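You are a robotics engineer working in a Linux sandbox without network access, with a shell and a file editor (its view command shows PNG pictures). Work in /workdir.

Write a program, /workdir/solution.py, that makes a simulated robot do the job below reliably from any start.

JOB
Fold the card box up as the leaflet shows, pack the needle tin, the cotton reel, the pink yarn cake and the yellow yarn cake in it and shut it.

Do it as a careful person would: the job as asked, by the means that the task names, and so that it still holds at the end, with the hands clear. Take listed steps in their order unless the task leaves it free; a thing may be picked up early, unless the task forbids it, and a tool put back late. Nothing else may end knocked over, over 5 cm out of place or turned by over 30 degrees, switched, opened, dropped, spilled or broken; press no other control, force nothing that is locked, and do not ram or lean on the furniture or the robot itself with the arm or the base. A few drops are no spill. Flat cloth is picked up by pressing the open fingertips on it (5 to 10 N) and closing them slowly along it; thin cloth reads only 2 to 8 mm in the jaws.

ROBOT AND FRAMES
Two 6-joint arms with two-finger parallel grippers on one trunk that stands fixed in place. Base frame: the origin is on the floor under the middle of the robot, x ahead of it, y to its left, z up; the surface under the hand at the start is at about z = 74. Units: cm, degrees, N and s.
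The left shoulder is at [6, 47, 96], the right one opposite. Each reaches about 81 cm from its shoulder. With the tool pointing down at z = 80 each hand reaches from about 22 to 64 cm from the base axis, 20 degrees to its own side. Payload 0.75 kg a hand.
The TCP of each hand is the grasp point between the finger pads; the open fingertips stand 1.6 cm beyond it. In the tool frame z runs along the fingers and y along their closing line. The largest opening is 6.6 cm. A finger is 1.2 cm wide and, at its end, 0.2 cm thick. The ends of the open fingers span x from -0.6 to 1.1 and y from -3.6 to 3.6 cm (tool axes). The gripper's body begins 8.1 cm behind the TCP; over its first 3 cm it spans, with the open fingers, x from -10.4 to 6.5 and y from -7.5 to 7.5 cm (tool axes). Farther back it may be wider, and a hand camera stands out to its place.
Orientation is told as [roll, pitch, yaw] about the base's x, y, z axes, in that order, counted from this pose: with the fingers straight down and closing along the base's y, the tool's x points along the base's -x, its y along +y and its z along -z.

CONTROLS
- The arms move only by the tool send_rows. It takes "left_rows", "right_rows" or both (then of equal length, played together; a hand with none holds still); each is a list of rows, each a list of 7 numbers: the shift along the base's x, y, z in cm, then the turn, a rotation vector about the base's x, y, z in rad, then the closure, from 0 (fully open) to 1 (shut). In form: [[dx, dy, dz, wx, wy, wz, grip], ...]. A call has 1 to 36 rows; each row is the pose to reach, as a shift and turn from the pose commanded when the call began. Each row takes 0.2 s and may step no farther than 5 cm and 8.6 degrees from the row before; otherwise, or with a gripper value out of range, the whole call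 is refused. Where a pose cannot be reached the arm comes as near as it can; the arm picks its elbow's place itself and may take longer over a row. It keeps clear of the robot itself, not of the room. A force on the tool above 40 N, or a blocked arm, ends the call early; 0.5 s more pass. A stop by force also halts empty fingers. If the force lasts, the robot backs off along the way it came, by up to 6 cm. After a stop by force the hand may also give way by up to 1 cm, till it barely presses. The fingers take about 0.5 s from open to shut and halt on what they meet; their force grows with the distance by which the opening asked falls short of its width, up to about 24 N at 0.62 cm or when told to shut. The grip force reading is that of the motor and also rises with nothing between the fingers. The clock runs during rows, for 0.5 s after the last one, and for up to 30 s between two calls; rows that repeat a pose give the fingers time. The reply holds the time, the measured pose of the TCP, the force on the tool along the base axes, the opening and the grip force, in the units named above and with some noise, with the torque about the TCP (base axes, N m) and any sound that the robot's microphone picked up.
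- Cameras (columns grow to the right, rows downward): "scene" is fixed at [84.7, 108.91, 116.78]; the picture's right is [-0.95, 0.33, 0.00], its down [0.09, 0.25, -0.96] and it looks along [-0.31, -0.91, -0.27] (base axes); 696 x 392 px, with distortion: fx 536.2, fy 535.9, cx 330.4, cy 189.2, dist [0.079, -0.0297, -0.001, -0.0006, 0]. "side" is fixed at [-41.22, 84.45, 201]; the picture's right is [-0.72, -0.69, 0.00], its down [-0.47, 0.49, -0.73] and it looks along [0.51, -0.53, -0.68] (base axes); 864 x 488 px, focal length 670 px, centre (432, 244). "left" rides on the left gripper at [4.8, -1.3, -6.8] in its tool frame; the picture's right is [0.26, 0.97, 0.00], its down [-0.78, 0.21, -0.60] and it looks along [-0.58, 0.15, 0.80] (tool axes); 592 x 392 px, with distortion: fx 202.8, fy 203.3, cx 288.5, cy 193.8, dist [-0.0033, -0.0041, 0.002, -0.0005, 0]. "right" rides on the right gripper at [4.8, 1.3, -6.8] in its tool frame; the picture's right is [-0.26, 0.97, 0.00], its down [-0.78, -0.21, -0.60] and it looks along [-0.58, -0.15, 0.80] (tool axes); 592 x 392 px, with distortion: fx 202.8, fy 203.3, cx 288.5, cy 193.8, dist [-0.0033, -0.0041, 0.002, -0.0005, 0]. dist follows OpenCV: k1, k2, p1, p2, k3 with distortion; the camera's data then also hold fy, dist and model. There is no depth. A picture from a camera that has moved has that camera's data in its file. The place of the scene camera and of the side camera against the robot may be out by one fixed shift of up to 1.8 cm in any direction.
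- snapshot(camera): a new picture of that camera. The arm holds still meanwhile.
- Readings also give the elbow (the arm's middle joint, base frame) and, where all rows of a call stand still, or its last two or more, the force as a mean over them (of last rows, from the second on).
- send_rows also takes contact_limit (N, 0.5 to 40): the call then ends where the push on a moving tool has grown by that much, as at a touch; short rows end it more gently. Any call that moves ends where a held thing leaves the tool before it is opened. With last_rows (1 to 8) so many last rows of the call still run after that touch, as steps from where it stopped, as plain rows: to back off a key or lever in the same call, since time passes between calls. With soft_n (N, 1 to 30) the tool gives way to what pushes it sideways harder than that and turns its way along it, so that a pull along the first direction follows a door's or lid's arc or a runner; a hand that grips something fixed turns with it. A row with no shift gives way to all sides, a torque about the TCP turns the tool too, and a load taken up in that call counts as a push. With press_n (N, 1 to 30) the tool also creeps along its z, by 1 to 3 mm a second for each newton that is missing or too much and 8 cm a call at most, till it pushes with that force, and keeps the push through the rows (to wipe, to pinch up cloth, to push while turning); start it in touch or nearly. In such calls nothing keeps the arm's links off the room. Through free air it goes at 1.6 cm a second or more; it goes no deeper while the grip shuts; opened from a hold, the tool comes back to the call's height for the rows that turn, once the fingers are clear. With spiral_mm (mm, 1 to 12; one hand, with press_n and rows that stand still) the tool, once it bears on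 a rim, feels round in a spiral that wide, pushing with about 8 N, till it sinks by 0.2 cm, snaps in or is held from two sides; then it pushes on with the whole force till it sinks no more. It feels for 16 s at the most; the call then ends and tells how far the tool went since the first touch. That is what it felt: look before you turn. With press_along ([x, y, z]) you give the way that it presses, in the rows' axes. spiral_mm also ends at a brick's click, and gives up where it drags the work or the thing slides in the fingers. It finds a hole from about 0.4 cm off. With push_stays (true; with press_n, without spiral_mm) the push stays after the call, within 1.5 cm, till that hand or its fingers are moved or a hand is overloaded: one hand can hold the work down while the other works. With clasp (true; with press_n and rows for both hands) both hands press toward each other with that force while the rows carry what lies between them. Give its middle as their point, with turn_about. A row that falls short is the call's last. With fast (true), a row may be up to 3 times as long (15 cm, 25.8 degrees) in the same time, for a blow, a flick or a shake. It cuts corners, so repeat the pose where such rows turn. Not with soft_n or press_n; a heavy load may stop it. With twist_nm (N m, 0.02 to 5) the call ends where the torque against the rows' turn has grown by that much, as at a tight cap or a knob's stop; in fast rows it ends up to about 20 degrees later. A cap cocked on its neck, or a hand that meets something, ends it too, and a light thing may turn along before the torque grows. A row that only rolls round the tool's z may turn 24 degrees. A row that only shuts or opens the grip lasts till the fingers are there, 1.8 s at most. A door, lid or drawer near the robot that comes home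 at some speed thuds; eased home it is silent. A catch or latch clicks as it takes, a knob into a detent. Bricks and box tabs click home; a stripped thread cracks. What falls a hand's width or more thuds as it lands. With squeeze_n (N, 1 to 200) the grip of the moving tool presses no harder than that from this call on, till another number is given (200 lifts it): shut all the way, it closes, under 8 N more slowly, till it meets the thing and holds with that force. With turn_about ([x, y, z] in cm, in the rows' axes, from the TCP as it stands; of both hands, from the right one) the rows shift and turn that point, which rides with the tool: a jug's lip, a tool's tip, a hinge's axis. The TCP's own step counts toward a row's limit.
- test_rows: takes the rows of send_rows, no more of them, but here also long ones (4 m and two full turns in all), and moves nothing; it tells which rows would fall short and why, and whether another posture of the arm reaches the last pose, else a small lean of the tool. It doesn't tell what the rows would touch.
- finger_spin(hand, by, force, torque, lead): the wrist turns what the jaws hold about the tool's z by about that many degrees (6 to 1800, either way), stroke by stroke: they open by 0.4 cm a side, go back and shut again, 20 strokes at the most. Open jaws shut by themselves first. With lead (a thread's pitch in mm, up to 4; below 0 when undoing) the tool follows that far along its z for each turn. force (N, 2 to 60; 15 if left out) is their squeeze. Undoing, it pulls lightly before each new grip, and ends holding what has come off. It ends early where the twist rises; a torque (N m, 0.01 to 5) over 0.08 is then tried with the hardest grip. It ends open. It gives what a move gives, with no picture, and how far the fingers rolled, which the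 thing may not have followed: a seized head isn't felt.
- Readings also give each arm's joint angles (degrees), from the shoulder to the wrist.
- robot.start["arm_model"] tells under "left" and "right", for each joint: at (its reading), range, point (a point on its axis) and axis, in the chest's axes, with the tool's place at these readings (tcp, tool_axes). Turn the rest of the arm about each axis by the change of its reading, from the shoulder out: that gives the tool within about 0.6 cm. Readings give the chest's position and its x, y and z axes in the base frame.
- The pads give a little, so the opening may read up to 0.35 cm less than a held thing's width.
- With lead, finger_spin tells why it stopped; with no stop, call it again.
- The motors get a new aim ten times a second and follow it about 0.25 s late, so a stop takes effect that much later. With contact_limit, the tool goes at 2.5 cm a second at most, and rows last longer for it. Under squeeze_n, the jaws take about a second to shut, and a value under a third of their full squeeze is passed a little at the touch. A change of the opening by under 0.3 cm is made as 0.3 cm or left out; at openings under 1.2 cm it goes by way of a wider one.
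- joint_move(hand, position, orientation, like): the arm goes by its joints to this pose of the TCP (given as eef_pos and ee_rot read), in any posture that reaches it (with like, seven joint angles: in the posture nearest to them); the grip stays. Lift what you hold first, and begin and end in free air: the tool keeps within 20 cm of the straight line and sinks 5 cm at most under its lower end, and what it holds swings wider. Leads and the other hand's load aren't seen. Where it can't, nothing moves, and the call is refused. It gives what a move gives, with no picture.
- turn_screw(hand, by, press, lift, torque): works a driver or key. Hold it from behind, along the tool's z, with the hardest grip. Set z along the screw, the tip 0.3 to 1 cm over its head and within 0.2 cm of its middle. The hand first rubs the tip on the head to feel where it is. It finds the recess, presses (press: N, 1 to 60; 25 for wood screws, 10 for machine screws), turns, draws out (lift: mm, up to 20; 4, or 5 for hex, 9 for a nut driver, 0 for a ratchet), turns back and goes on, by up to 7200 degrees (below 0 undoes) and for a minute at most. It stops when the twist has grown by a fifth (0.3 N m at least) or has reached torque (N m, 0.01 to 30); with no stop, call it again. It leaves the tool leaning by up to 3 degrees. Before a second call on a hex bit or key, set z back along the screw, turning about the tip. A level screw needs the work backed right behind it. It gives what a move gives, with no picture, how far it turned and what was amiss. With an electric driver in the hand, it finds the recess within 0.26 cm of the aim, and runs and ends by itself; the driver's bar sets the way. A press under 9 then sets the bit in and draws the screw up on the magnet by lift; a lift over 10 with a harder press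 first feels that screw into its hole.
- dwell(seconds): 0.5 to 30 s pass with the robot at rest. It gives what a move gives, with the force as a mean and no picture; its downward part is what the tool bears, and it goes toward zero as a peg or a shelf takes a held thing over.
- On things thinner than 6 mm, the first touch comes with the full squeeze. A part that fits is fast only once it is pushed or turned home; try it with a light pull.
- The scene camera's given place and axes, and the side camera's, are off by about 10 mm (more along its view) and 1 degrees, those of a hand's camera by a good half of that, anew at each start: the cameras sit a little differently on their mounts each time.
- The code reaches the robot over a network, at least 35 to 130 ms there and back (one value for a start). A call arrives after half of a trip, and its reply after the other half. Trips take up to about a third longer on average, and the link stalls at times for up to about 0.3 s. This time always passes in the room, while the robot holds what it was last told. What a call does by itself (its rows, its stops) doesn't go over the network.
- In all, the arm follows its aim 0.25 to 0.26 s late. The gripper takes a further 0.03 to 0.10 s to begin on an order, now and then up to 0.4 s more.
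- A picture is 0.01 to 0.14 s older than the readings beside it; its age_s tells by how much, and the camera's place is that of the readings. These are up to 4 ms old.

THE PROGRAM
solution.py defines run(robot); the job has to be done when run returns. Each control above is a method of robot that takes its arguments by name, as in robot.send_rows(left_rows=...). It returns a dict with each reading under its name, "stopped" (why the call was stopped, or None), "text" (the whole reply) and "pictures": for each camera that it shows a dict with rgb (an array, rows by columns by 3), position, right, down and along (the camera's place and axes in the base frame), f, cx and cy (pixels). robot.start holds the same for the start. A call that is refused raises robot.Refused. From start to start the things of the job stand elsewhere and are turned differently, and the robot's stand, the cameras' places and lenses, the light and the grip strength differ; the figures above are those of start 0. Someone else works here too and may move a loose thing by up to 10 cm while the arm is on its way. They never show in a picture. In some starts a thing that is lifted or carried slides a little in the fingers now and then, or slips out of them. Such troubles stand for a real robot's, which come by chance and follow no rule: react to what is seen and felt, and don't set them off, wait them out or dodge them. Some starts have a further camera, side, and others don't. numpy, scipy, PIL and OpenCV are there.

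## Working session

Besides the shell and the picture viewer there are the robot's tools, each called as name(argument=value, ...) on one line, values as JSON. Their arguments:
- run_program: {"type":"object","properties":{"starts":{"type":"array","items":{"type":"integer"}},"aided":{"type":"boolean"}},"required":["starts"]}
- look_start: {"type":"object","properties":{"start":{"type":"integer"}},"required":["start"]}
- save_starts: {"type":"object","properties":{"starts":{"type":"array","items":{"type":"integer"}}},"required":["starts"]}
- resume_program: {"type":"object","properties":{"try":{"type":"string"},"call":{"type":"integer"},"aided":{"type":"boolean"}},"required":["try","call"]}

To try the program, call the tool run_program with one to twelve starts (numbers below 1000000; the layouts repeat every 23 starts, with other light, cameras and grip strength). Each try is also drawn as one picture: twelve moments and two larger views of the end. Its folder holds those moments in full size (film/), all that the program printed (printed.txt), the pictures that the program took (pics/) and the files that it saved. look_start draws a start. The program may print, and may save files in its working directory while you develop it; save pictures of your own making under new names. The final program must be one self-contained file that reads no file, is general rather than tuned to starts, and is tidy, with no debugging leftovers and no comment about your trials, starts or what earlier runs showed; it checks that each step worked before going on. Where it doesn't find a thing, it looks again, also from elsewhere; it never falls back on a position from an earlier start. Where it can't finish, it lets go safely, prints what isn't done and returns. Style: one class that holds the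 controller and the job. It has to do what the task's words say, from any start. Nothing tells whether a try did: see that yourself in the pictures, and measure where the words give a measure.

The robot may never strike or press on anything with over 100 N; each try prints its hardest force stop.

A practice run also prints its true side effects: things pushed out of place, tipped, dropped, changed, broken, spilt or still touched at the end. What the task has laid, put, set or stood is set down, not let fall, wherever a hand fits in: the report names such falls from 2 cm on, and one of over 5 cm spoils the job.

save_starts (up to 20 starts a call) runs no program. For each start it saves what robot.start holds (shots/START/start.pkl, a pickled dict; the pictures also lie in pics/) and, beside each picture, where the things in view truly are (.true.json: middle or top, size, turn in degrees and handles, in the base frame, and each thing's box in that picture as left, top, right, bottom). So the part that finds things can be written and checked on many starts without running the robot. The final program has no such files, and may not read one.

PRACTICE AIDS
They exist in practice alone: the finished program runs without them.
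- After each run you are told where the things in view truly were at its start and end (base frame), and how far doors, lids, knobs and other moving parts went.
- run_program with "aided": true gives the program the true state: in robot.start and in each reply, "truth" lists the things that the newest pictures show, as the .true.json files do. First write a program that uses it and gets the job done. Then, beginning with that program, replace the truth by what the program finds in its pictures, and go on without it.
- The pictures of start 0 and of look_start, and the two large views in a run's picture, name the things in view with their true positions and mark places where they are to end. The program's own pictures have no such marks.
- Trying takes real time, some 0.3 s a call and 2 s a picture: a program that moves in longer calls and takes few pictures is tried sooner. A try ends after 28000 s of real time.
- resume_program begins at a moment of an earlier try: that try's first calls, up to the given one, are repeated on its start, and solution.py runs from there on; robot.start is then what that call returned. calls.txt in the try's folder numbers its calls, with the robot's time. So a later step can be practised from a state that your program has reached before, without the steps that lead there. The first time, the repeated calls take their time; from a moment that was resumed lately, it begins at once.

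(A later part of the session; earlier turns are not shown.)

run_program(starts=[1,2,3,4,5,7,8,9], aided=true)

```text
start 1: the program ran to its end; ended at 1028 s after 530 calls; force stops 0; side effects: none; picture: runs/083_start1/film.png
truly, at the start (base frame, cm): card box middle [37.2, -12.1, 74.1], turned -26.0 degrees; needle tin middle [63.1, -44.8, 74.9], turned 88.0 degrees; card box inside top [37.2, -12.0, 74.3], turned -26.0 degrees; cotton reel middle [29.6, -52.9, 75.1], turned 71.0 degrees; pink yarn cake middle [29.4, 35.9, 75.2], turned -159.0 degrees; yellow yarn cake middle [49.1, 31.1, 75.2], turned 105.0 degrees; card box right front ear middle [41.9, -27.0, 74.1], turned to -0.0 degrees (shut 90.0, open 0.0); card box wall top middle [30.8, -25.0, 74.1], turned to -0.0 degrees (shut 90.0, open 0.0); card box inner wall middle [29.5, -27.6, 74.1], turned to -0.0 degrees (shut 90.0, open 0.0); card box front wall middle [32.2, -22.3, 74.1], turned to -0.0 degrees (shut 90.0, open 0.0); card box right side middle [46.9, -16.9, 74.1], turned to -0.0 degrees (shut 90.0, open 0.0); card box left back ear middle [32.4, 2.7, 74.1], turned to 0.0 degrees (shut 90.0, open 0.0); card box left front ear middle [22.5, -17.5, 74.1], turned to -0.0 degrees (shut 90.0, open 0.0); card box left lid wing middle [38.3, 12.3, 74.1], turned to 0.0 degrees (shut 90.0, open 0.0); card box right back ear middle [51.8, -6.8, 74.1], turned to 0.0 degrees (shut 90.0, open 0.0); card box left side middle [27.5, -7.3, 74.1], turned to -0.0 degrees (shut 90.0, open 0.0)
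truly, at the end (base frame, cm): card box middle [37.8, -0.6, 74.1], turned -2.0 degrees; needle tin middle [35.4, -4.0, 75.2], turned -1.0 degrees; card box inside top [37.8, -0.4, 74.3], turned -2.0 degrees; cotton reel middle [42.5, -4.0, 75.4], turned 84.0 degrees; pink yarn cake middle [35.2, 2.2, 75.5], turned -159.0 degrees; yellow yarn cake middle [41.5, 2.0, 75.5], turned 109.0 degrees; card box wall top middle [37.6, -9.0, 79.5], turned to 86.1 degrees (shut 90.0, open 0.0); card box front wall middle [37.6, -9.3, 76.8], turned to 89.5 degrees (shut 90.0, open 0.0); card box inner wall middle [37.6, -8.6, 76.9], turned to 93.1 degrees (shut 90.0, open 0.0); card box lid flap middle [37.6, -8.2, 76.8], turned to 88.9 degrees (shut 90.0, open 0.0); card box left front ear middle [32.3, -8.8, 76.8], turned to 89.6 degrees (shut 90.0, open 0.0); card box lid middle [37.8, -0.1, 79.2], turned to 91.3 degrees (shut 90.0, open 0.0); card box back wall middle [38.1, 8.0, 76.8], turned to 90.1 degrees (shut 90.0, open 0.0); card box left back ear middle [32.8, 7.9, 76.8], turned to 89.7 degrees (shut 90.0, open 0.0); card box right back ear middle [43.3, 7.6, 76.8], turned to 90.0 degrees (shut 90.0, open 0.0); card box left lid wing middle [30.4, -0.2, 77.2], turned to 96.8 degrees (shut 90.0, open 0.0)
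truly, parts that move: card box right front ear turns from 90 (shut) to 0 (open) degrees: -0 at the start, -50.3 to 155.6 on the way, 89.6 at the end; card box wall top turns from 90 (shut) to 0 (open) degrees: -0 at the start, -0.1 to 98.3 on the way, 86.1 at the end; card box inner wall turns from 90 (shut) to 0 (open) degrees: -0 at the start, -0 to 108 on the way, 93.1 at the end; card box front wall turns from 90 (shut) to 0 (open) degrees: -0 at the start, -0.1 to 90.5 on the way, 89.5 at the end; card box right side turns from 90 (shut) to 0 (open) degrees: -0 at the start, -0 to 153 on the way, 89.9 at the end; card box left back ear turns from 90 (shut) to 0 (open) degrees: 0 at the start, -22.9 to 155.5 on the way, 89.7 at the end; card box left front ear turns from 90 (shut) to 0 (open) degrees: -0 at the start, -22.9 to 156.2 on the way, 89.6 at the end; card box left lid wing turns from 90 (shut) to 0 (open) degrees: 0 at the start, 0 to 163.8 on the way, 96.8 at the end
[326] MISHAP until:747 | fold:1210 | fold_flank:957 | lift:944 | go:940 | move:294 | play:336 a move was stopped
[471] MISHAP until:747 | act:1348 | pick_up:1320 the pink yarn cake is not between the fingers
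The box is folded, packed and shut.
t=1028 front wall=89.5 wall top=86.1 inner wall=93.1 back wall=90.1 lid=91.3 flap=88.9 side+1=89.9 front ear+1=89.6 back ear+1=90.0 wing+1=88.1 side-1=89.4 front ear-1=89.6 back ear-1=89.7 wing-1=96.8

start 2: the program ran to its end; ended at 1182 s after 564 calls; force stops 3, the hardest at 46 N; side effects: none; picture: runs/083_start2/film.png
truly, at the start (base frame, cm): card box middle [33.6, -9.8, 74.1], turned -33.0 degrees; needle tin middle [41.6, -38.2, 74.9], turned 164.0 degrees; card box inside top [33.7, -9.7, 74.3], turned -33.0 degrees; cotton reel middle [43.4, -31.2, 75.1], turned 33.0 degrees; pink yarn cake middle [24.9, 36.3, 75.2], turned 159.0 degrees; yellow yarn cake middle [58.9, 34.7, 75.2], turned -163.0 degrees; card box left back ear middle [30.6, 5.5, 74.1], turned to 0.0 degrees (shut 90.0, open 0.0); card box front wall middle [27.5, -19.4, 74.1], turned to -0.0 degrees (shut 90.0, open 0.0); card box left lid wing middle [37.5, 14.4, 74.1], turned to 0.0 degrees (shut 90.0, open 0.0); card box wall top middle [25.9, -21.9, 74.1], turned to -0.0 degrees (shut 90.0, open 0.0); card box right side middle [42.7, -15.7, 74.1], turned to -0.0 degrees (shut 90.0, open 0.0); card box back wall middle [39.7, -0.3, 74.1], turned to -0.0 degrees (shut 90.0, open 0.0); card box left side middle [24.5, -4.0, 74.1], turned to -0.0 degrees (shut 90.0, open 0.0); card box lid middle [45.6, 8.8, 74.1], turned to 0.0 degrees (shut 90.0, open 0.0); card box right front ear middle [36.6, -25.1, 74.1], turned to -0.0 degrees (shut 90.0, open 0.0); card box left front ear middle [18.5, -13.5, 74.1], turned to -0.0 degrees (shut 90.0, open 0.0)
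truly, at the end (base frame, cm): card box middle [39.6, -2.6, 74.1], turned -5.0 degrees; needle tin middle [36.1, -6.0, 75.2], turned 174.0 degrees; card box inside top [39.6, -2.5, 74.3], turned -5.0 degrees; cotton reel middle [43.4, -6.2, 75.4], turned 29.0 degrees; pink yarn cake middle [36.1, 0.5, 75.5], turned 164.0 degrees; yellow yarn cake middle [42.9, -0.3, 75.5], turned -156.0 degrees; card box lid flap middle [40.2, 4.4, 95.1], turned to 61.2 degrees (shut 90.0, open 0.0); card box wall top middle [38.8, -10.9, 79.5], turned to 84.6 degrees (shut 90.0, open 0.0); card box lid middle [40.5, 7.9, 86.3], turned to 48.5 degrees (shut 90.0, open 0.0); card box left lid wing middle [32.9, 6.5, 86.3], turned to 96.1 degrees (shut 90.0, open 0.0); card box right lid wing middle [47.8, 5.1, 86.3], turned to 96.0 degrees (shut 90.0, open 0.0); card box inner wall middle [38.8, -10.6, 76.9], turned to 94.6 degrees (shut 90.0, open 0.0); card box front wall middle [38.8, -11.3, 76.8], turned to 89.5 degrees (shut 90.0, open 0.0); card box left front ear middle [33.6, -10.5, 76.8], turned to 89.6 degrees (shut 90.0, open 0.0); card box right front ear middle [44.0, -11.4, 76.8], turned to 89.6 degrees (shut 90.0, open 0.0); card box left side middle [31.4, -1.9, 76.8], turned to 89.1 degrees (shut 90.0, open 0.0)
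truly, parts that move: card box left back ear turns from 90 (shut) to 0 (open) degrees: 0 at the start, -23.4 to 156 on the way, 90.6 at the end; card box front wall turns from 90 (shut) to 0 (open) degrees: -0 at the start, -0.1 to 90.5 on the way, 89.5 at the end; card box left lid wing turns from 90 (shut) to 0 (open) degrees: 0 at the start, 0 to 161.8 on the way, 96.1 at the end; card box wall top turns from 90 (shut) to 0 (open) degrees: -0 at the start, -0.1 to 97.8 on the way, 84.6 at the end; card box right side turns from 90 (shut) to 0 (open) degrees: -0 at the start, -0 to 147.5 on the way, 89.2 at the end; card box back wall turns from 90 (shut) to 0 (open) degrees: -0 at the start, -0.4 to 90.5 on the way, 57.4 at the end; card box left side turns from 90 (shut) to 0 (open) degrees: -0 at the start, -0 to 144.7 on the way, 89.1 at the end; card box lid turns from 90 (shut) to 0 (open) degrees: 0 at the start, -1.5 to 84.7 on the way, 48.5 at the end
[415] MISHAP until:747 | act:1349 | carry:1327 | go:344 | move:294 | play:336 a move was stopped
[511] MISHAP until:747 | act:1384 | go:344 | move:294 | play:336 a move was stopped
[532] MISHAP until:747 | act:1386 | go:344 | move:294 | play:336 a move was stopped
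[549] MISHAP until:747 | act:1386 | go:344 | move:294 | play:336 a move was stopped
[560] MISHAP run:1425 | f:1522 | shut_lid:1400 | until:750 it did not work in several tries
enough
t=1182 front wall=89.5 wall top=84.6 inner wall=94.6 back wall=57.4 lid=48.5 flap=61.2 side+1=89.2 front ear+1=89.6 back ear+1=90.6 wing+1=96.0 side-1=89.1 front ear-1=89.6 back ear-1=90.6 wing-1=96.1

start 3: the program ran to its end; ended at 1114 s after 528 calls; force stops 0; side effects: none; picture: runs/083_start3/film.png
truly, at the start (base frame, cm): card box middle [35.4, -10.5, 74.1], turned -29.0 degrees; needle tin middle [54.4, -44.3, 74.9], turned -45.0 degrees; card box inside top [35.5, -10.4, 74.3], turned -29.0 degrees; cotton reel middle [23.6, -45.3, 75.1], turned -12.0 degrees; pink yarn cake middle [62.4, 29.5, 75.2], turned -52.0 degrees; yellow yarn cake middle [32.9, 36.5, 75.2], turned 48.0 degrees; card box left back ear middle [31.5, 4.6, 74.1], turned to 0.0 degrees (shut 90.0, open 0.0); card box front wall middle [29.8, -20.4, 74.1], turned to -0.0 degrees (shut 90.0, open 0.0); card box wall top middle [28.3, -23.0, 74.1], turned to -0.0 degrees (shut 90.0, open 0.0); card box inner wall middle [26.9, -25.5, 74.1], turned to -0.0 degrees (shut 90.0, open 0.0); card box left lid wing middle [37.9, 13.9, 74.1], turned to 0.0 degrees (shut 90.0, open 0.0); card box left front ear middle [20.4, -15.0, 74.1], turned to -0.0 degrees (shut 90.0, open 0.0); card box right front ear middle [39.3, -25.6, 74.1], turned to -0.0 degrees (shut 90.0, open 0.0); card box left side middle [26.0, -5.2, 74.1], turned to -0.0 degrees (shut 90.0, open 0.0); card box right side middle [44.8, -15.8, 74.1], turned to -0.0 degrees (shut 90.0, open 0.0); card box back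 wall middle [41.0, -0.6, 74.1], turned to -0.0 degrees (shut 90.0, open 0.0)
truly, at the end (base frame, cm): card box middle [37.8, -0.5, 74.1], turned 1.0 degrees; needle tin middle [35.4, -4.2, 75.2], turned 1.0 degrees; card box inside top [37.7, -0.3, 74.3], turned 1.0 degrees; cotton reel middle [42.3, -3.5, 75.4], turned -17.0 degrees; pink yarn cake middle [34.1, 2.2, 75.5], turned -49.0 degrees; yellow yarn cake middle [40.6, 2.2, 75.5], turned 55.0 degrees; card box wall top middle [37.9, -8.8, 79.5], turned to 86.1 degrees (shut 90.0, open 0.0); card box lid middle [37.5, 10.3, 86.3], turned to 47.7 degrees (shut 90.0, open 0.0); card box front wall middle [38.0, -9.2, 76.8], turned to 89.5 degrees (shut 90.0, open 0.0); card box inner wall middle [37.9, -8.4, 76.9], turned to 93.1 degrees (shut 90.0, open 0.0); card box right front ear middle [43.2, -8.7, 76.9], turned to 89.6 degrees (shut 90.0, open 0.0); card box lid flap middle [37.6, 7.1, 95.2], turned to 58.9 degrees (shut 90.0, open 0.0); card box right lid wing middle [45.0, 8.4, 86.4], turned to 95.8 degrees (shut 90.0, open 0.0); card box left lid wing middle [30.0, 8.1, 86.4], turned to 93.6 degrees (shut 90.0, open 0.0); card box back wall middle [37.5, 9.9, 76.2], turned to 50.9 degrees (shut 90.0, open 0.0); card box right back ear middle [42.8, 8.0, 76.9], turned to 88.4 degrees (shut 90.0, open 0.0)
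truly, parts that move: card box left back ear turns from 90 (shut) to 0 (open) degrees: 0 at the start, -19.4 to 156.2 on the way, 89 at the end; card box front wall turns from 90 (shut) to 0 (open) degrees: -0 at the start, -0.1 to 90.6 on the way, 89.5 at the end; card box wall top turns from 90 (shut) to 0 (open) degrees: -0 at the start, -0.1 to 98 on the way, 86.1 at the end; card box inner wall turns from 90 (shut) to 0 (open) degrees: -0 at the start, -0 to 108.1 on the way, 93.1 at the end; card box left lid wing turns from 90 (shut) to 0 (open) degrees: 0 at the start, 0 to 158.2 on the way, 93.6 at the end; card box left front ear turns from 90 (shut) to 0 (open) degrees: -0 at the start, -19.5 to 156.4 on the way, 89.6 at the end; card box right front ear turns from 90 (shut) to 0 (open) degrees: -0 at the start, -27.2 to 155.6 on the way, 89.6 at the end; card box left side turns from 90 (shut) to 0 (open) degrees: -0 at the start, -0 to 143.2 on the way, 89 at the end
[45] MISHAP until:747 | put_aside:863 | pick_up:1320 the yellow yarn cake is not between the fingers
The box is folded, packed and shut.
t=1114 front wall=89.5 wall top=86.1 inner wall=93.1 back wall=50.9 lid=47.7 flap=58.9 side+1=89.0 front ear+1=89.6 back ear+1=88.8 wing+1=95.8 side-1=89.0 front ear-1=89.6 back ear-1=89.0 wing-1=93.6

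start 4: the program ran to its end; ended at 782 s after 382 calls; force stops 0; side effects: none; picture: runs/083_start4/film.png
truly, at the start (base frame, cm): card box middle [46.9, -14.5, 74.1], turned 6.0 degrees; needle tin middle [45.5, -46.3, 74.9], turned 17.0 degrees; card box inside top [46.8, -14.3, 74.3], turned 6.0 degrees; cotton reel middle [29.3, -47.2, 75.1], turned -135.0 degrees; pink yarn cake middle [39.2, 30.6, 75.2], turned 61.0 degrees; yellow yarn cake middle [64.1, 23.2, 75.2], turned -98.0 degrees; card box left front ear middle [37.3, -26.8, 74.1], turned to -0.0 degrees (shut 90.0, open 0.0); card box left side middle [36.1, -15.6, 74.1], turned to -0.0 degrees (shut 90.0, open 0.0); card box front wall middle [48.1, -25.7, 74.1], turned to -0.0 degrees (shut 90.0, open 0.0); card box wall top middle [48.4, -28.7, 74.1], turned to -0.0 degrees (shut 90.0, open 0.0); card box inner wall middle [48.7, -31.6, 74.1], turned to -0.0 degrees (shut 90.0, open 0.0); card box left lid wing middle [34.7, 6.8, 74.1], turned to 0.0 degrees (shut 90.0, open 0.0); card box right front ear middle [58.8, -24.5, 74.1], turned to -0.0 degrees (shut 90.0, open 0.0); card box left back ear middle [34.9, -4.5, 74.1], turned to 0.0 degrees (shut 90.0, open 0.0); card box right side middle [57.6, -13.3, 74.1], turned to -0.0 degrees (shut 90.0, open 0.0); card box back wall middle [45.6, -3.2, 74.1], turned to -0.0 degrees (shut 90.0, open 0.0)
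truly, at the end (base frame, cm): card box middle [37.0, -12.5, 74.1], turned 1.0 degrees; needle tin middle [45.5, -46.3, 74.9], turned 17.0 degrees; card box inside top [37.0, -12.4, 74.3], turned 1.0 degrees; cotton reel middle [29.3, -47.2, 75.1], turned -135.0 degrees; pink yarn cake middle [39.8, 42.5, 75.2], turned 61.0 degrees; yellow yarn cake middle [64.1, 23.2, 75.2], turned -98.0 degrees; card box right lid wing middle [44.6, 8.3, 81.3], turned to 87.8 degrees (shut 90.0, open 0.0); card box lid middle [36.8, 8.6, 79.2], turned to -1.6 degrees (shut 90.0, open 0.0); card box lid flap middle [36.7, 18.2, 83.0], turned to 1.1 degrees (shut 90.0, open 0.0); card box left lid wing middle [27.1, 8.8, 79.4], turned to 0.7 degrees (shut 90.0, open 0.0); card box back wall middle [36.9, -1.4, 75.2], turned to 23.0 degrees (shut 90.0, open 0.0); card box right back ear middle [42.2, -4.1, 76.8], turned to 88.5 degrees (shut 90.0, open 0.0); card box left back ear middle [31.7, -4.2, 76.8], turned to 89.3 degrees (shut 90.0, open 0.0); card box right side middle [45.2, -12.4, 76.8], turned to 89.6 degrees (shut 90.0, open 0.0); card box left side middle [28.8, -12.6, 76.8], turned to 89.4 degrees (shut 90.0, open 0.0); card box wall top middle [37.1, -20.9, 79.5], turned to 88.3 degrees (shut 90.0, open 0.0)
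truly, parts that move: card box left front ear turns from 90 (shut) to 0 (open) degrees: -0 at the start, -24.5 to 156.1 on the way, 89.6 at the end; card box left side turns from 90 (shut) to 0 (open) degrees: -0 at the start, -0 to 145.1 on the way, 89.4 at the end; card box front wall turns from 90 (shut) to 0 (open) degrees: -0 at the start, -0.1 to 90.5 on the way, 89.5 at the end; card box wall top turns from 90 (shut) to 0 (open) degrees: -0 at the start, -0 to 97.8 on the way, 88.3 at the end; card box inner wall turns from 90 (shut) to 0 (open) degrees: -0 at the start, -0 to 109.4 on the way, 90.9 at the end; card box left lid wing turns from 90 (shut) to 0 (open) degrees: 0 at the start, 0 to 0.7 on the way, 0.7 at the end; card box right front ear turns from 90 (shut) to 0 (open) degrees: -0 at the start, -28.9 to 154.9 on the way, 89.6 at the end; card box left back ear turns from 90 (shut) to 0 (open) degrees: 0 at the start, -24.5 to 156.5 on the way, 89.3 at the end
[292] MISHAP until:747 | fold:1210 | fold_flank:957 | lift:944 | go:940 | move:294 | play:336 a move was stopped
[308] MISHAP until:747 | fold:1210 | fold_flank:957 | lift:944 | go:940 | move:294 | play:336 a move was stopped
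[334] MISHAP until:747 | fold:1210 | fold_flank:957 | lift:944 | go:940 | move:294 | play:336 a move was stopped
[350] MISHAP until:747 | fold:1210 | fold_flank:957 | lift:944 | go:940 | move:294 | play:336 a move was stopped
[378] MISHAP until:747 | fold:1210 | fold_flank:957 | lift:944 | go:940 | move:294 | play:336 a move was stopped
enough
t=782 front wall=89.5 wall top=88.3 inner wall=90.9 back wall=23.0 side+1=89.6 front ear+1=89.6 back ear+1=88.5 wing+1=87.8 side-1=89.4 front ear-1=89.6 back ear-1=89.3

start 5: the program ran to its end; ended at 1021 s after 480 calls; force stops 0; side effects: none; picture: runs/083_start5/film.png
truly, at the start (base frame, cm): card box middle [39.2, -5.4, 74.1], turned 1.0 degrees; needle tin middle [43.2, -33.1, 74.9], turned -23.0 degrees; card box inside top [39.2, -5.3, 74.3], turned 1.0 degrees; cotton reel middle [59.0, -24.3, 75.1], turned -43.0 degrees; pink yarn cake middle [40.4, 35.3, 75.2], turned -104.0 degrees; yellow yarn cake middle [54.2, 32.4, 75.2], turned 89.0 degrees; card box front wall middle [39.4, -16.8, 74.1], turned to -0.0 degrees (shut 90.0, open 0.0); card box wall top middle [39.4, -19.8, 74.1], turned to -0.0 degrees (shut 90.0, open 0.0); card box inner wall middle [39.5, -22.7, 74.1], turned to -0.0 degrees (shut 90.0, open 0.0); card box left front ear middle [28.6, -16.9, 74.1], turned to -0.0 degrees (shut 90.0, open 0.0); card box right front ear middle [50.2, -16.5, 74.1], turned to -0.0 degrees (shut 90.0, open 0.0); card box left side middle [28.4, -5.6, 74.1], turned to -0.0 degrees (shut 90.0, open 0.0); card box right side middle [50.0, -5.3, 74.1], turned to -0.0 degrees (shut 90.0, open 0.0); card box left lid wing middle [29.1, 16.9, 74.1], turned to 0.0 degrees (shut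 90.0, open 0.0); card box lid middle [38.9, 16.7, 74.1], turned to 0.0 degrees (shut 90.0, open 0.0); card box left back ear middle [28.2, 5.6, 74.1], turned to 0.0 degrees (shut 90.0, open 0.0)
truly, at the end (base frame, cm): card box middle [37.9, -1.9, 74.1], turned -2.0 degrees; needle tin middle [35.1, -5.5, 75.2], turned -2.0 degrees; card box inside top [37.9, -1.8, 74.3], turned -2.0 degrees; cotton reel middle [41.5, -5.3, 75.4], turned 53.0 degrees; pink yarn cake middle [34.7, 0.6, 75.5], turned -103.0 degrees; yellow yarn cake middle [41.3, 0.4, 75.5], turned 97.0 degrees; card box wall top middle [37.7, -10.3, 79.5], turned to 81.4 degrees (shut 90.0, open 0.0); card box lid flap middle [37.7, -9.4, 78.4], turned to 90.2 degrees (shut 90.0, open 0.0); card box front wall middle [37.7, -10.6, 76.8], turned to 89.5 degrees (shut 90.0, open 0.0); card box inner wall middle [37.7, -9.9, 76.9], turned to 97.8 degrees (shut 90.0, open 0.0); card box left front ear middle [32.5, -10.1, 76.8], turned to 89.6 degrees (shut 90.0, open 0.0); card box right front ear middle [42.9, -10.4, 76.8], turned to 89.6 degrees (shut 90.0, open 0.0); card box lid middle [37.9, -1.2, 80.0], turned to 88.6 degrees (shut 90.0, open 0.0); card box back wall middle [38.1, 6.9, 76.8], turned to 87.3 degrees (shut 90.0, open 0.0); card box left back ear middle [32.9, 6.6, 76.8], turned to 89.4 degrees (shut 90.0, open 0.0); card box right back ear middle [43.4, 6.3, 76.8], turned to 89.4 degrees (shut 90.0, open 0.0)
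truly, parts that move: card box front wall turns from 90 (shut) to 0 (open) degrees: -0 at the start, -0.1 to 90.5 on the way, 89.5 at the end; card box wall top turns from 90 (shut) to 0 (open) degrees: -0 at the start, -0.1 to 97.5 on the way, 81.4 at the end; card box inner wall turns from 90 (shut) to 0 (open) degrees: -0 at the start, -0 to 109.5 on the way, 97.8 at the end; card box left front ear turns from 90 (shut) to 0 (open) degrees: -0 at the start, -26.1 to 156.1 on the way, 89.6 at the end; card box right front ear turns from 90 (shut) to 0 (open) degrees: -0 at the start, -32.8 to 156.5 on the way, 89.6 at the end; card box left side turns from 90 (shut) to 0 (open) degrees: -0 at the start, -0 to 145.6 on the way, 89.3 at the end; card box right side turns from 90 (shut) to 0 (open) degrees: -0 at the start, -0 to 148 on the way, 89.3 at the end; card box left lid wing turns from 90 (shut) to 0 (open) degrees: 0 at the start, 0 to 159.7 on the way, 94.4 at the end
The box is folded, packed and shut.
t=1021 front wall=89.5 wall top=81.4 inner wall=97.8 back wall=87.3 lid=88.6 flap=90.2 side+1=89.3 front ear+1=89.6 back ear+1=89.4 wing+1=94.5 side-1=89.3 front ear-1=89.6 back ear-1=89.4 wing-1=94.4

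start 7: the program ran to its end; ended at 512 s after 269 calls; force stops 0; side effects: none; picture: runs/083_start7/film.png
truly, at the start (base frame, cm): card box middle [44.6, 0.3, 74.1], turned 165.0 degrees; needle tin middle [41.3, -40.2, 74.9], turned -38.0 degrees; card box inside top [44.6, 0.1, 74.3], turned 165.0 degrees; cotton reel middle [61.6, -49.1, 75.1], turned -64.0 degrees; pink yarn cake middle [56.4, 37.5, 75.2], turned -92.0 degrees; yellow yarn cake middle [36.2, 40.5, 75.2], turned -41.0 degrees; card box right front ear middle [37.0, 13.9, 74.1], turned to -0.0 degrees (shut 90.0, open 0.0); card box wall top middle [48.2, 14.1, 74.1], turned to -0.0 degrees (shut 90.0, open 0.0); card box inner wall middle [49.0, 17.0, 74.1], turned to -0.0 degrees (shut 90.0, open 0.0); card box front wall middle [47.5, 11.2, 74.1], turned to -0.0 degrees (shut 90.0, open 0.0); card box right side middle [34.1, 3.0, 74.1], turned to -0.0 degrees (shut 90.0, open 0.0); card box right back ear middle [31.3, -7.9, 74.1], turned to 0.0 degrees (shut 90.0, open 0.0); card box right lid wing middle [29.5, -19.0, 74.1], turned to 0.0 degrees (shut 90.0, open 0.0); card box back wall middle [41.7, -10.7, 74.1], turned to -0.0 degrees (shut 90.0, open 0.0); card box lid middle [39.0, -21.1, 74.1], turned to 0.0 degrees (shut 90.0, open 0.0); card box left front ear middle [57.9, 8.4, 74.1], turned to -0.0 degrees (shut 90.0, open 0.0)
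truly, at the end (base frame, cm): card box middle [36.4, 0.8, 74.1], turned 180.0 degrees; needle tin middle [41.9, -43.8, 74.9], turned -38.0 degrees; card box inside top [36.4, 0.6, 74.3], turned 180.0 degrees; cotton reel middle [61.6, -49.1, 75.1], turned -64.0 degrees; pink yarn cake middle [56.4, 37.5, 75.2], turned -92.0 degrees; yellow yarn cake middle [36.2, 40.5, 75.2], turned -41.0 degrees; card box right front ear middle [27.1, 11.8, 76.8], turned to -24.8 degrees (shut 90.0, open 0.0); card box wall top middle [36.4, 15.1, 74.2], turned to -0.0 degrees (shut 90.0, open 0.0); card box front wall middle [36.4, 12.1, 74.2], turned to 0.0 degrees (shut 90.0, open 0.0); card box inner wall middle [36.5, 18.0, 74.2], turned to 0.0 degrees (shut 90.0, open 0.0); card box lid flap middle [36.2, -31.7, 74.2], turned to 0.3 degrees (shut 90.0, open 0.0); card box left front ear middle [45.4, 11.9, 76.8], turned to -12.5 degrees (shut 90.0, open 0.0); card box lid middle [36.3, -21.3, 74.2], turned to -0.0 degrees (shut 90.0, open 0.0); card box right side middle [28.2, 0.8, 76.8], turned to 90.4 degrees (shut 90.0, open 0.0); card box left lid wing middle [46.0, -21.7, 74.2], turned to 0.3 degrees (shut 90.0, open 0.0); card box right lid wing middle [26.5, -21.6, 74.2], turned to 0.4 degrees (shut 90.0, open 0.0)
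truly, parts that move: card box right front ear turns from 90 (shut) to 0 (open) degrees: -0 at the start, -48.7 to 0.3 on the way, -24.8 at the end; card box wall top turns from 90 (shut) to 0 (open) degrees: -0 at the start, -0.1 to -0 on the way, -0 at the end; card box inner wall turns from 90 (shut) to 0 (open) degrees: -0 at the start, -0 to -0 on the way, 0 at the end; card box front wall turns from 90 (shut) to 0 (open) degrees: -0 at the start, -0 to 0.7 on the way, 0 at the end; card box right side turns from 90 (shut) to 0 (open) degrees: -0 at the start, -0 to 151.9 on the way, 90.4 at the end; card box right back ear turns from 90 (shut) to 0 (open) degrees: 0 at the start, -48.7 to 0 on the way, -24.7 at the end; card box right lid wing turns from 90 (shut) to 0 (open) degrees: 0 at the start, 0 to 0.5 on the way, 0.4 at the end; card box back wall turns from 90 (shut) to 0 (open) degrees: -0 at the start, -0 to 0.1 on the way, 0 at the end
[265] MISHAP run:1425 | f:1522 | fold_side:1000 | until:750 it did not work in several tries
Not done, as it did not work in several tries: fold up the near side, fold in the ears, raise the front wall, lock the front wall, fold the back wall, fold the far wing, fold the near wing, fold the flap, pack the needle tin, pack the cotton reel, pack the pink yarn cake, pack the yellow yarn cake, shut the lid
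t=512 side+1=86.3 front ear+1=-12.5 back ear+1=-12.6 side-1=90.4 front ear-1=-24.8 back ear-1=-24.7

start 8: the program ran to its end; ended at 982 s after 473 calls; force stops 3, the hardest at 48 N; side effects: none; picture: runs/083_start8/film.png
truly, at the start (base frame, cm): card box middle [37.1, -7.4, 74.1], turned 3.0 degrees; needle tin middle [38.4, -37.9, 74.9], turned -144.0 degrees; card box inside top [37.1, -7.2, 74.3], turned 3.0 degrees; cotton reel middle [26.9, -43.0, 75.1], turned -108.0 degrees; pink yarn cake middle [34.9, 33.6, 75.2], turned -70.0 degrees; yellow yarn cake middle [40.0, 47.9, 75.2], turned 56.0 degrees; card box inner wall middle [38.0, -24.6, 74.1], turned to -0.0 degrees (shut 90.0, open 0.0); card box wall top middle [37.9, -21.7, 74.1], turned to -0.0 degrees (shut 90.0, open 0.0); card box right front ear middle [48.5, -18.1, 74.1], turned to -0.0 degrees (shut 90.0, open 0.0); card box front wall middle [37.7, -18.7, 74.1], turned to -0.0 degrees (shut 90.0, open 0.0); card box lid middle [36.0, 14.7, 74.1], turned to 0.0 degrees (shut 90.0, open 0.0); card box left lid wing middle [26.2, 14.5, 74.1], turned to 0.0 degrees (shut 90.0, open 0.0); card box back wall middle [36.5, 3.9, 74.1], turned to -0.0 degrees (shut 90.0, open 0.0); card box left back ear middle [25.7, 3.3, 74.1], turned to 0.0 degrees (shut 90.0, open 0.0); card box lid flap middle [35.4, 25.0, 74.1], turned to 0.0 degrees (shut 90.0, open 0.0); card box right lid wing middle [45.7, 15.6, 74.1], turned to 0.0 degrees (shut 90.0, open 0.0)
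truly, at the end (base frame, cm): card box middle [38.0, -2.3, 74.1], turned 0.0 degrees; needle tin middle [35.6, -6.1, 75.2], turned -180.0 degrees; card box inside top [38.0, -2.1, 74.3], turned 0.0 degrees; cotton reel middle [42.6, -5.6, 75.4], turned -120.0 degrees; pink yarn cake middle [34.9, 0.1, 75.5], turned -57.0 degrees; yellow yarn cake middle [41.6, 0.2, 75.5], turned 55.0 degrees; card box lid flap middle [38.0, 5.0, 95.1], turned to 60.2 degrees (shut 90.0, open 0.0); card box wall top middle [38.0, -10.6, 79.5], turned to 81.9 degrees (shut 90.0, open 0.0); card box left lid wing middle [30.4, 6.3, 86.3], turned to 93.0 degrees (shut 90.0, open 0.0); card box lid middle [38.0, 8.4, 86.3], turned to 48.1 degrees (shut 90.0, open 0.0); card box right lid wing middle [45.5, 6.3, 86.3], turned to 95.4 degrees (shut 90.0, open 0.0); card box inner wall middle [38.0, -10.2, 76.9], turned to 97.3 degrees (shut 90.0, open 0.0); card box front wall middle [38.0, -11.0, 76.8], turned to 89.5 degrees (shut 90.0, open 0.0); card box left front ear middle [32.8, -10.6, 76.9], turned to 89.6 degrees (shut 90.0, open 0.0); card box right front ear middle [43.2, -10.6, 76.8], turned to 89.6 degrees (shut 90.0, open 0.0); card box left side middle [29.8, -2.3, 76.8], turned to 89.0 degrees (shut 90.0, open 0.0)
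truly, parts that move: card box inner wall turns from 90 (shut) to 0 (open) degrees: -0 at the start, -0 to 110 on the way, 97.3 at the end; card box wall top turns from 90 (shut) to 0 (open) degrees: -0 at the start, -0.1 to 97.5 on the way, 81.9 at the end; card box right front ear turns from 90 (shut) to 0 (open) degrees: -0 at the start, -50.5 to 155.4 on the way, 89.6 at the end; card box front wall turns from 90 (shut) to 0 (open) degrees: -0 at the start, -0.1 to 90.5 on the way, 89.5 at the end; card box lid turns from 90 (shut) to 0 (open) degrees: 0 at the start, -1.7 to 84.7 on the way, 48.1 at the end; card box left lid wing turns from 90 (shut) to 0 (open) degrees: 0 at the start, 0 to 158.6 on the way, 93 at the end; card box back wall turns from 90 (shut) to 0 (open) degrees: -0 at the start, -0.5 to 90.5 on the way, 57.3 at the end; card box left back ear turns from 90 (shut) to 0 (open) degrees: 0 at the start, -21.8 to 156.2 on the way, 90.5 at the end
[424] MISHAP until:747 | act:1384 | go:344 | move:294 | play:336 a move was stopped
[440] MISHAP until:747 | act:1384 | go:344 | move:294 | play:336 a move was stopped
[458] MISHAP until:747 | act:1386 | go:344 | move:294 | play:336 a move was stopped
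[469] MISHAP run:1425 | f:1522 | shut_lid:1400 | until:750 it did not work in several tries
Not done, as it did not work in several tries: shut the lid
t=982 front wall=89.5 wall top=81.9 inner wall=97.3 back wall=57.3 lid=48.1 flap=60.2 side+1=89.8 front ear+1=89.6 back ear+1=89.8 wing+1=95.4 side-1=89.0 front ear-1=89.6 back ear-1=90.5 wing-1=93.0

start 9: the program ran to its end; ended at 1075 s after 512 calls; force stops 0; side effects: none; picture: runs/083_start9/film.png
truly, at the start (base frame, cm): card box middle [34.3, -6.3, 74.1], turned -36.0 degrees; needle tin middle [36.0, -35.1, 74.9], turned 119.0 degrees; card box inside top [34.4, -6.1, 74.3], turned -36.0 degrees; cotton reel middle [58.5, -22.2, 75.1], turned -101.0 degrees; pink yarn cake middle [42.9, 34.2, 75.2], turned 32.0 degrees; yellow yarn cake middle [42.4, 55.5, 75.2], turned -6.0 degrees; card box left lid wing middle [39.6, 17.6, 74.1], turned to 0.0 degrees (shut 90.0, open 0.0); card box front wall middle [27.6, -15.4, 74.1], turned to -0.0 degrees (shut 90.0, open 0.0); card box wall top middle [25.8, -17.8, 74.1], turned to -0.0 degrees (shut 90.0, open 0.0); card box left back ear middle [32.2, 9.2, 74.1], turned to 0.0 degrees (shut 90.0, open 0.0); card box left front ear middle [18.9, -9.0, 74.1], turned to -0.0 degrees (shut 90.0, open 0.0); card box inner wall middle [24.1, -20.2, 74.1], turned to 0.0 degrees (shut 90.0, open 0.0); card box lid middle [47.3, 11.6, 74.1], turned to 0.0 degrees (shut 90.0, open 0.0); card box left side middle [25.5, 0.1, 74.1], turned to -0.0 degrees (shut 90.0, open 0.0); card box right front ear middle [36.4, -21.7, 74.1], turned to -0.0 degrees (shut 90.0, open 0.0); card box lid flap middle [53.4, 20.0, 74.1], turned to 0.0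 degrees (shut 90.0, open 0.0)
truly, at the end (base frame, cm): card box middle [37.4, 0.1, 74.1], turned 0.0 degrees; needle tin middle [34.9, -3.6, 75.2], turned 180.0 degrees; card box inside top [37.4, 0.3, 74.3], turned 0.0 degrees; cotton reel middle [40.7, -3.2, 75.4], turned -127.0 degrees; pink yarn cake middle [34.1, 2.7, 75.5], turned 38.0 degrees; yellow yarn cake middle [40.6, 2.8, 75.5], turned -11.0 degrees; card box wall top middle [37.4, -8.2, 79.5], turned to 82.4 degrees (shut 90.0, open 0.0); card box lid flap middle [37.4, -7.4, 77.8], turned to 89.0 degrees (shut 90.0, open 0.0); card box front wall middle [37.4, -8.5, 76.8], turned to 89.5 degrees (shut 90.0, open 0.0); card box inner wall middle [37.4, -7.8, 76.9], turned to 96.8 degrees (shut 90.0, open 0.0); card box left front ear middle [32.1, -8.2, 76.8], turned to 89.6 degrees (shut 90.0, open 0.0); card box right front ear middle [42.6, -8.2, 76.8], turned to 89.6 degrees (shut 90.0, open 0.0); card box lid middle [37.4, 0.9, 79.7], turned to 90.4 degrees (shut 90.0, open 0.0); card box back wall middle [37.4, 8.9, 76.8], turned to 87.5 degrees (shut 90.0, open 0.0); card box left back ear middle [32.2, 8.5, 76.8], turned to 89.4 degrees (shut 90.0, open 0.0); card box right back ear middle [42.7, 8.5, 76.8], turned to 89.5 degrees (shut 90.0, open 0.0)
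truly, parts that move: card box left lid wing turns from 90 (shut) to 0 (open) degrees: 0 at the start, 0 to 166.4 on the way, 96.1 at the end; card box front wall turns from 90 (shut) to 0 (open) degrees: -0 at the start, -0.1 to 90.6 on the way, 89.5 at the end; card box wall top turns from 90 (shut) to 0 (open) degrees: -0 at the start, -0.1 to 97.8 on the way, 82.4 at the end; card box left back ear turns from 90 (shut) to 0 (open) degrees: 0 at the start, -21.9 to 156 on the way, 89.4 at the end; card box left front ear turns from 90 (shut) to 0 (open) degrees: -0 at the start, -22 to 155.8 on the way, 89.6 at the end; card box inner wall turns from 90 (shut) to 0 (open) degrees: 0 at the start, 0 to 107.8 on the way, 96.8 at the end; card box lid turns from 90 (shut) to 0 (open) degrees: 0 at the start, -1.6 to 91.1 on the way, 90.4 at the end; card box left side turns from 90 (shut) to 0 (open) degrees: -0 at the start, -0 to 144.1 on the way, 88.8 at the end
[473] MISHAP until:747 | act:1348 | pick_up:1320 the yellow yarn cake is not between the fingers
The box is folded, packed and shut.
t=1075 front wall=89.5 wall top=82.4 inner wall=96.8 back wall=87.5 lid=90.4 flap=89.0 side+1=90.0 front ear+1=89.6 back ear+1=89.5 wing+1=96.8 side-1=88.8 front ear-1=89.6 back ear-1=89.4 wing-1=96.1
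```

```bash
cd /workdir; for s in 8 3; do echo "=== $s"; sed -n '/STEP 16/,$p' runs/083_start$s/log.txt | grep -v "travel\|stand_by" | cut -c1-230 | head -32; done
```

```text
=== 8
[400 826s] STEP 16 shut the lid
[402 828s] LOOK ok=True share 0.85 n=122 sig [0.03 0.03 0.11] box [37.51 -0.75 73.93] err [ 0.51 -0.45] yaw 1.0 err 1.0 back wall 29±2.3/24.6 lid -3±3.7/-1.7
[406 839s] act:1383<until:747  L[-0.  32.9  4. ] d[-0.  -0.1 -0. ] F[-4.  1.  5.] o0.0 R[ 0.  -8.9  3.3] d[ 0.   0.  -0.2] F[-4. -5.  4.] o3.96    
[407 845s] act:1384<until:747  R[ 0.2 -8.9  3.3] d[ 0.2  0.1 -0.2] F[-3. -3.  4.] o3.96 lid=7.2   
[408 851s] act:1386<until:747  L[0.3 6.1 6.3] d[0.3 0.2 0.2] F[-7.  9.  3.] o6.51 R[ 0.2 -8.9  3.2] d[ 0.2  0.1 -0.3] F[-3. -2.  3.] o3.96 back wall=90.5 lid=67.9 back ear+1=90.0   
[409 854s] act:1391<until:747  L[0.3 6.  6.4] d[0.3 0.1 0.3] F[-6.  8.  2.] o6.55 R[ 0.1 -9.6  7.5] d[ 0.1 -0.1 -0.1] F[-6. -5.  4.] o3.96    
[410 856s] act:1393<until:747  L[0.4 5.8 6.5] d[ 0.4 -0.1  0.4] F[-4.  6.  5.] o6.55 R[ 0.2 -7.5  7.1] d[ 0.2 -0.5 -0.5] F[-7. -8.  1.] o3.96 lid=65.6 flap=99.6   
[411 858s] act:1394<until:747  L[0.6 5.6 6.5] d[ 0.6 -0.1  0.9] F[-7. 10.  7.] o6.55 R[ 0.3 -7.6  6.1] d[ 0.3 -0.4 -0.4] F[-5. -4.  3.] o3.96 lid=68.9 flap=103.7   
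[412 860s] act:1395<until:747  L[0.5 5.6 6.1] d[ 0.5 -0.2  0.5] F[-2.  5.  3.] o6.55 R[  0.2 -14.   10. ] d[ 0.2 -0.   0. ] F[ 6.  5. -6.] o3.96 lid=72.4 flap=69.9   
[413 862s] act:1396<until:747  L[0.4 5.4 5.5] d[ 0.4 -0.2  0.7] F[-8. 11.  7.] o6.51 R[  0.1 -14.   10.1] d[ 0.1 -0.   0.1] F[ 5.  4. -6.] o3.96 lid=84.7 flap=48.5   
[414 865s] act:1398<until:747  L[0.  7.4 8. ] d[ 0.  -0.1  0.2] F[ 8. -9. -2.] o6.55 R[  0.1 -14.   10.1] d[ 0.1 -0.   0.1] F[ 4.  3. -5.] o3.96 back wall=83.6 lid=64.1 flap=58.5   
[418 872s] LOOK ok=True share 0.89 n=39 sig [0.04 0.04 0.3 ] box [37.54 -1.81 73.93] err [ 0.54 -0.51] yaw 1.3 err 0.3 back wall 0±10.0/81.3 lid 85±10.0/47.8
[423 884s] act:1383<until:747  L[-0.  33.1  4. ] d[-0.   0.1  0. ] F[-4.  2.  4.] o0.0 R[-0.  -9.1  3.6] d[-0.  -0.1  0.1] F[-5. -4.  6.] o3.96    
[424 886s] act:1384<until:747  L[ 0.2 29.8  0.3] d[  0.2  20.9 -18.6] F[-1. -2.  1.] o0.0 R[ 0.  -9.1  3.5] d[ 0.  -0.1  0. ] F[-2. -0. -1.] o3.96   STOP stopped in row 7 (left hand): the force on the tool passed its limit at 45 N
[424 886s] MISHAP until:747 | act:1384 | go:344 | move:294 | play:336 a move was stopped
[425 887s] back_off:382<back_off:1516  L[ 0.2 29.4  0.8] d[ 0.  -0.5  0.5] F[-0. -3.  7.] o1.33 R[ 0.  -9.1  3.5] d[0. 0. 0.] F[-1.  0.  0.] o3.96    
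[426 890s] back_off:384<back_off:1516  R[ 0.  -9.1  3.5] d[0. 0. 0.] F[-1.  0. -1.] o3.96    
[427 892s] back_off:382<back_off:1516  R[-0.  -9.1  3.5] d[-0. -0. -0.] F[-1.  0.  0.] o5.48    
[428 894s] back_off:384<back_off:1516     
[435 905s] LOOK ok=True share 0.86 n=59 sig [0.03 0.03 0.33] box [37.51 -1.79 73.93] err [ 0.51 -0.49] yaw 1.2 err 0.2 back wall 2±7.5/50.9 lid 63±6.8/47.8
[439 915s] act:1383<until:747  L[ 0.  32.8  4.1] d[ 0.  -0.2  0.1] F[-3.  1.  5.] o0.0 R[-0.  -9.1  3.6] d[-0.  -0.1  0.1] F[-5. -4.  5.] o3.96    
[440 917s] act:1384<until:747  L[ 0.  29.7  0.4] d[  0.   20.8 -18.5] F[-1.  1.  0.] o0.0 R[ 0.1 -9.1  3.6] d[ 0.1 -0.1  0.1] F[-2. -0. -1.] o3.96   STOP stopped in row 7 (left hand): the force on the tool passed its limit at 48 N
[440 917s] MISHAP until:747 | act:1384 | go:344 | move:294 | play:336 a move was stopped
[441 919s] back_off:382<back_off:1516  L[-0.  29.4  0.8] d[-0.1 -0.3  0.4] F[-5. -0. 12.] o1.37 R[ 0.  -9.1  3.6] d[-0. -0. -0.] F[-1. -0. -0.] o3.96    
[442 922s] back_off:384<back_off:1516  R[ 0.  -9.1  3.6] d[-0.  0.  0.] F[-1. -0. -1.] o3.96    
[443 924s] back_off:382<back_off:1516  R[-0.  -9.1  3.6] d[-0.1 -0.  -0. ] F[-1. -0. -2.] o5.48    
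[444 926s] back_off:384<back_off:1516     
[451 937s] LOOK ok=True share 0.68 n=55 sig [0.04 0.03 0.32] box [37.48 -1.8  73.93] err [ 0.48 -0.5 ] yaw 1.1 err 0.1 back wall 23±3.5/50.9 lid 61±8.0/47.8
[456 948s] act:1383<until:747  L[-0.1 33.1  3.9] d[-0.1  0.1 -0.1] F[-5.  1.  4.] o0.0 R[ 0.  -9.1  3.4] d[ 0.  -0.1 -0.1] F[-5. -4.  5.] o3.96    
[457 955s] act:1384<until:747  R[ 0.1 -9.   3.4] d[ 0.1 -0.  -0.1] F[-3. -3.  4.] o3.96    
[458 959s] act:1386<until:747  L[ 1.7  5.9 12.2] d[1.7 0.  6. ] F[2. 2. 8.] o6.59 R[ 1.  -9.9  3.3] d[ 1.  -0.9 -0.2] F[-0. -1.  0.] o3.96 inner wall=97.3 back wall=65.4 lid=58.3  STOP stopped in row 20 (left hand): the force on t
[458 959s] MISHAP until:747 | act:1386 | go:344 | move:294 | play:336 a move was stopped
=== 3
[506 1061s] STEP 16 shut the lid
[508 1064s] LOOK ok=True share 0.76 n=138 sig [0.03 0.03 0.12] box [37.97 -0.14 73.95] err [ 0.27 -0.64] yaw 0.2 err -1.8 back wall 23±2.2/24.4 lid 1±3.3/-1.5
[511 1073s] act:1383<until:747  L[ 0.2 33.1  3.8] d[ 0.2  0.1 -0.2] F[-3.  1.  4.] o0.0 R[-0.1 -9.1  3.6] d[-0.1 -0.2  0.1] F[-5. -4.  5.] o4.0    
[512 1079s] act:1384<until:747  R[-0.1 -9.1  3.6] d[-0.1 -0.1  0.1] F[-3. -3.  3.] o4.0 lid=7.2   
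[513 1085s] act:1386<until:747  L[0.3 6.1 6.3] d[0.3 0.2 0.1] F[-7.  8.  3.] o6.54 R[-0.  -9.   3.5] d[-0.  -0.1  0. ] F[-3. -4.  3.] o4.0 back wall=90.5 lid=67.0   
[514 1088s] act:1391<until:747  L[0.3 6.  6.4] d[0.3 0.1 0.2] F[-3.  6.  3.] o6.54 R[-0.2 -9.4  7.6] d[-0.2  0.1 -0. ] F[-6. -5.  3.] o4.0    
[515 1090s] act:1393<until:747  L[0.4 5.8 6.5] d[ 0.4 -0.1  0.3] F[-3.  5.  6.] o6.54 R[ 0.1 -7.5  7.1] d[ 0.1 -0.4 -0.5] F[-7. -9.  1.] o4.0 lid=64.5 flap=101.1   
[516 1092s] act:1394<until:747  L[0.4 5.6 6.5] d[ 0.4 -0.1  0.9] F[-6. 10. 10.] o6.54 R[ 0.2 -7.5  6.2] d[ 0.2 -0.3 -0.3] F[-3. -4.  2.] o4.0 lid=67.9 flap=106.2   
[517 1094s] act:1395<until:747  L[0.4 5.5 6.1] d[ 0.4 -0.2  0.5] F[-2.  3.  3.] o6.54 R[  0.2 -14.   10.1] d[0.2 0.  0.1] F[ 7.  5. -7.] o4.0 lid=72.2 flap=58.6   
[518 1096s] act:1396<until:747  L[0.3 5.5 5.5] d[ 0.3 -0.   0.7] F[-7. 10.  7.] o6.51 R[  0.1 -14.   10.1] d[0.1 0.  0.1] F[ 8.  3. -6.] o4.0 lid=84.5 flap=50.0   
[519 1099s] act:1398<until:747  L[-0.   7.7  7.9] d[-0.   0.1  0.1] F[  7. -10.  -4.] o6.54 R[  0.1 -14.   10.1] d[0.1 0.  0.1] F[ 6.  3. -5.] o4.0 back wall=83.2 lid=62.4 flap=58.7   
[523 1106s] LOOK ok=False share 0.23 n=40 sig [0.07 0.07 0.7 ] box [37.97 -0.14 73.95] err [0.17 0.36] yaw 0.2 err -0.8 back wall 8±6.5/79.3 lid 83±6.3/47.7
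[523 1106s] LOOK ok=False share 0.42 n=53 sig [0.05 0.04 0.4 ] box [38.   -2.   73.95] err [ 0.2 -1.5] yaw 0.2 err -0.8 back wall 6±8.3/79.3 lid 84±6.1/47.7
[525 1108s] LOOK ok=False share 0.27 n=42 sig [0.08 0.08 0.7 ] box [37.97 -0.14 73.95] err [0.17 0.36] yaw 0.2 err -0.8 back wall 6±7.2/79.3 lid 85±7.4/47.7
[525 1108s] LOOK ok=False share 0.54 n=51 sig [0.04 0.03 0.33] box [38.   -2.   73.95] err [ 0.2 -1.5] yaw 0.2 err -0.8 back wall 0±10.0/79.3 lid 75±10.0/47.7
[527 1111s] LOOK ok=True share 0.74 n=105 sig [0.02 0.03 0.22] box [38.69 -1.19 73.95] err [ 0.89 -0.69] yaw 0.3 err -0.7 back wall 98±9.3/79.3 lid 93±2.7/47.7
[528 1114s] DONE 16 shut the lid box [38.69 -1.19 73.95] err [ 0.89 -0.69] yaw 0.3 err -0.7 front wall=89.5 wall top=86.1 inner wall=93.1 back wall=50.9 lid=47.7 flap=58.9 side+1=89.0 front ear+1=89.6 back ear+1=88.8 wing+1=95.8 s
```

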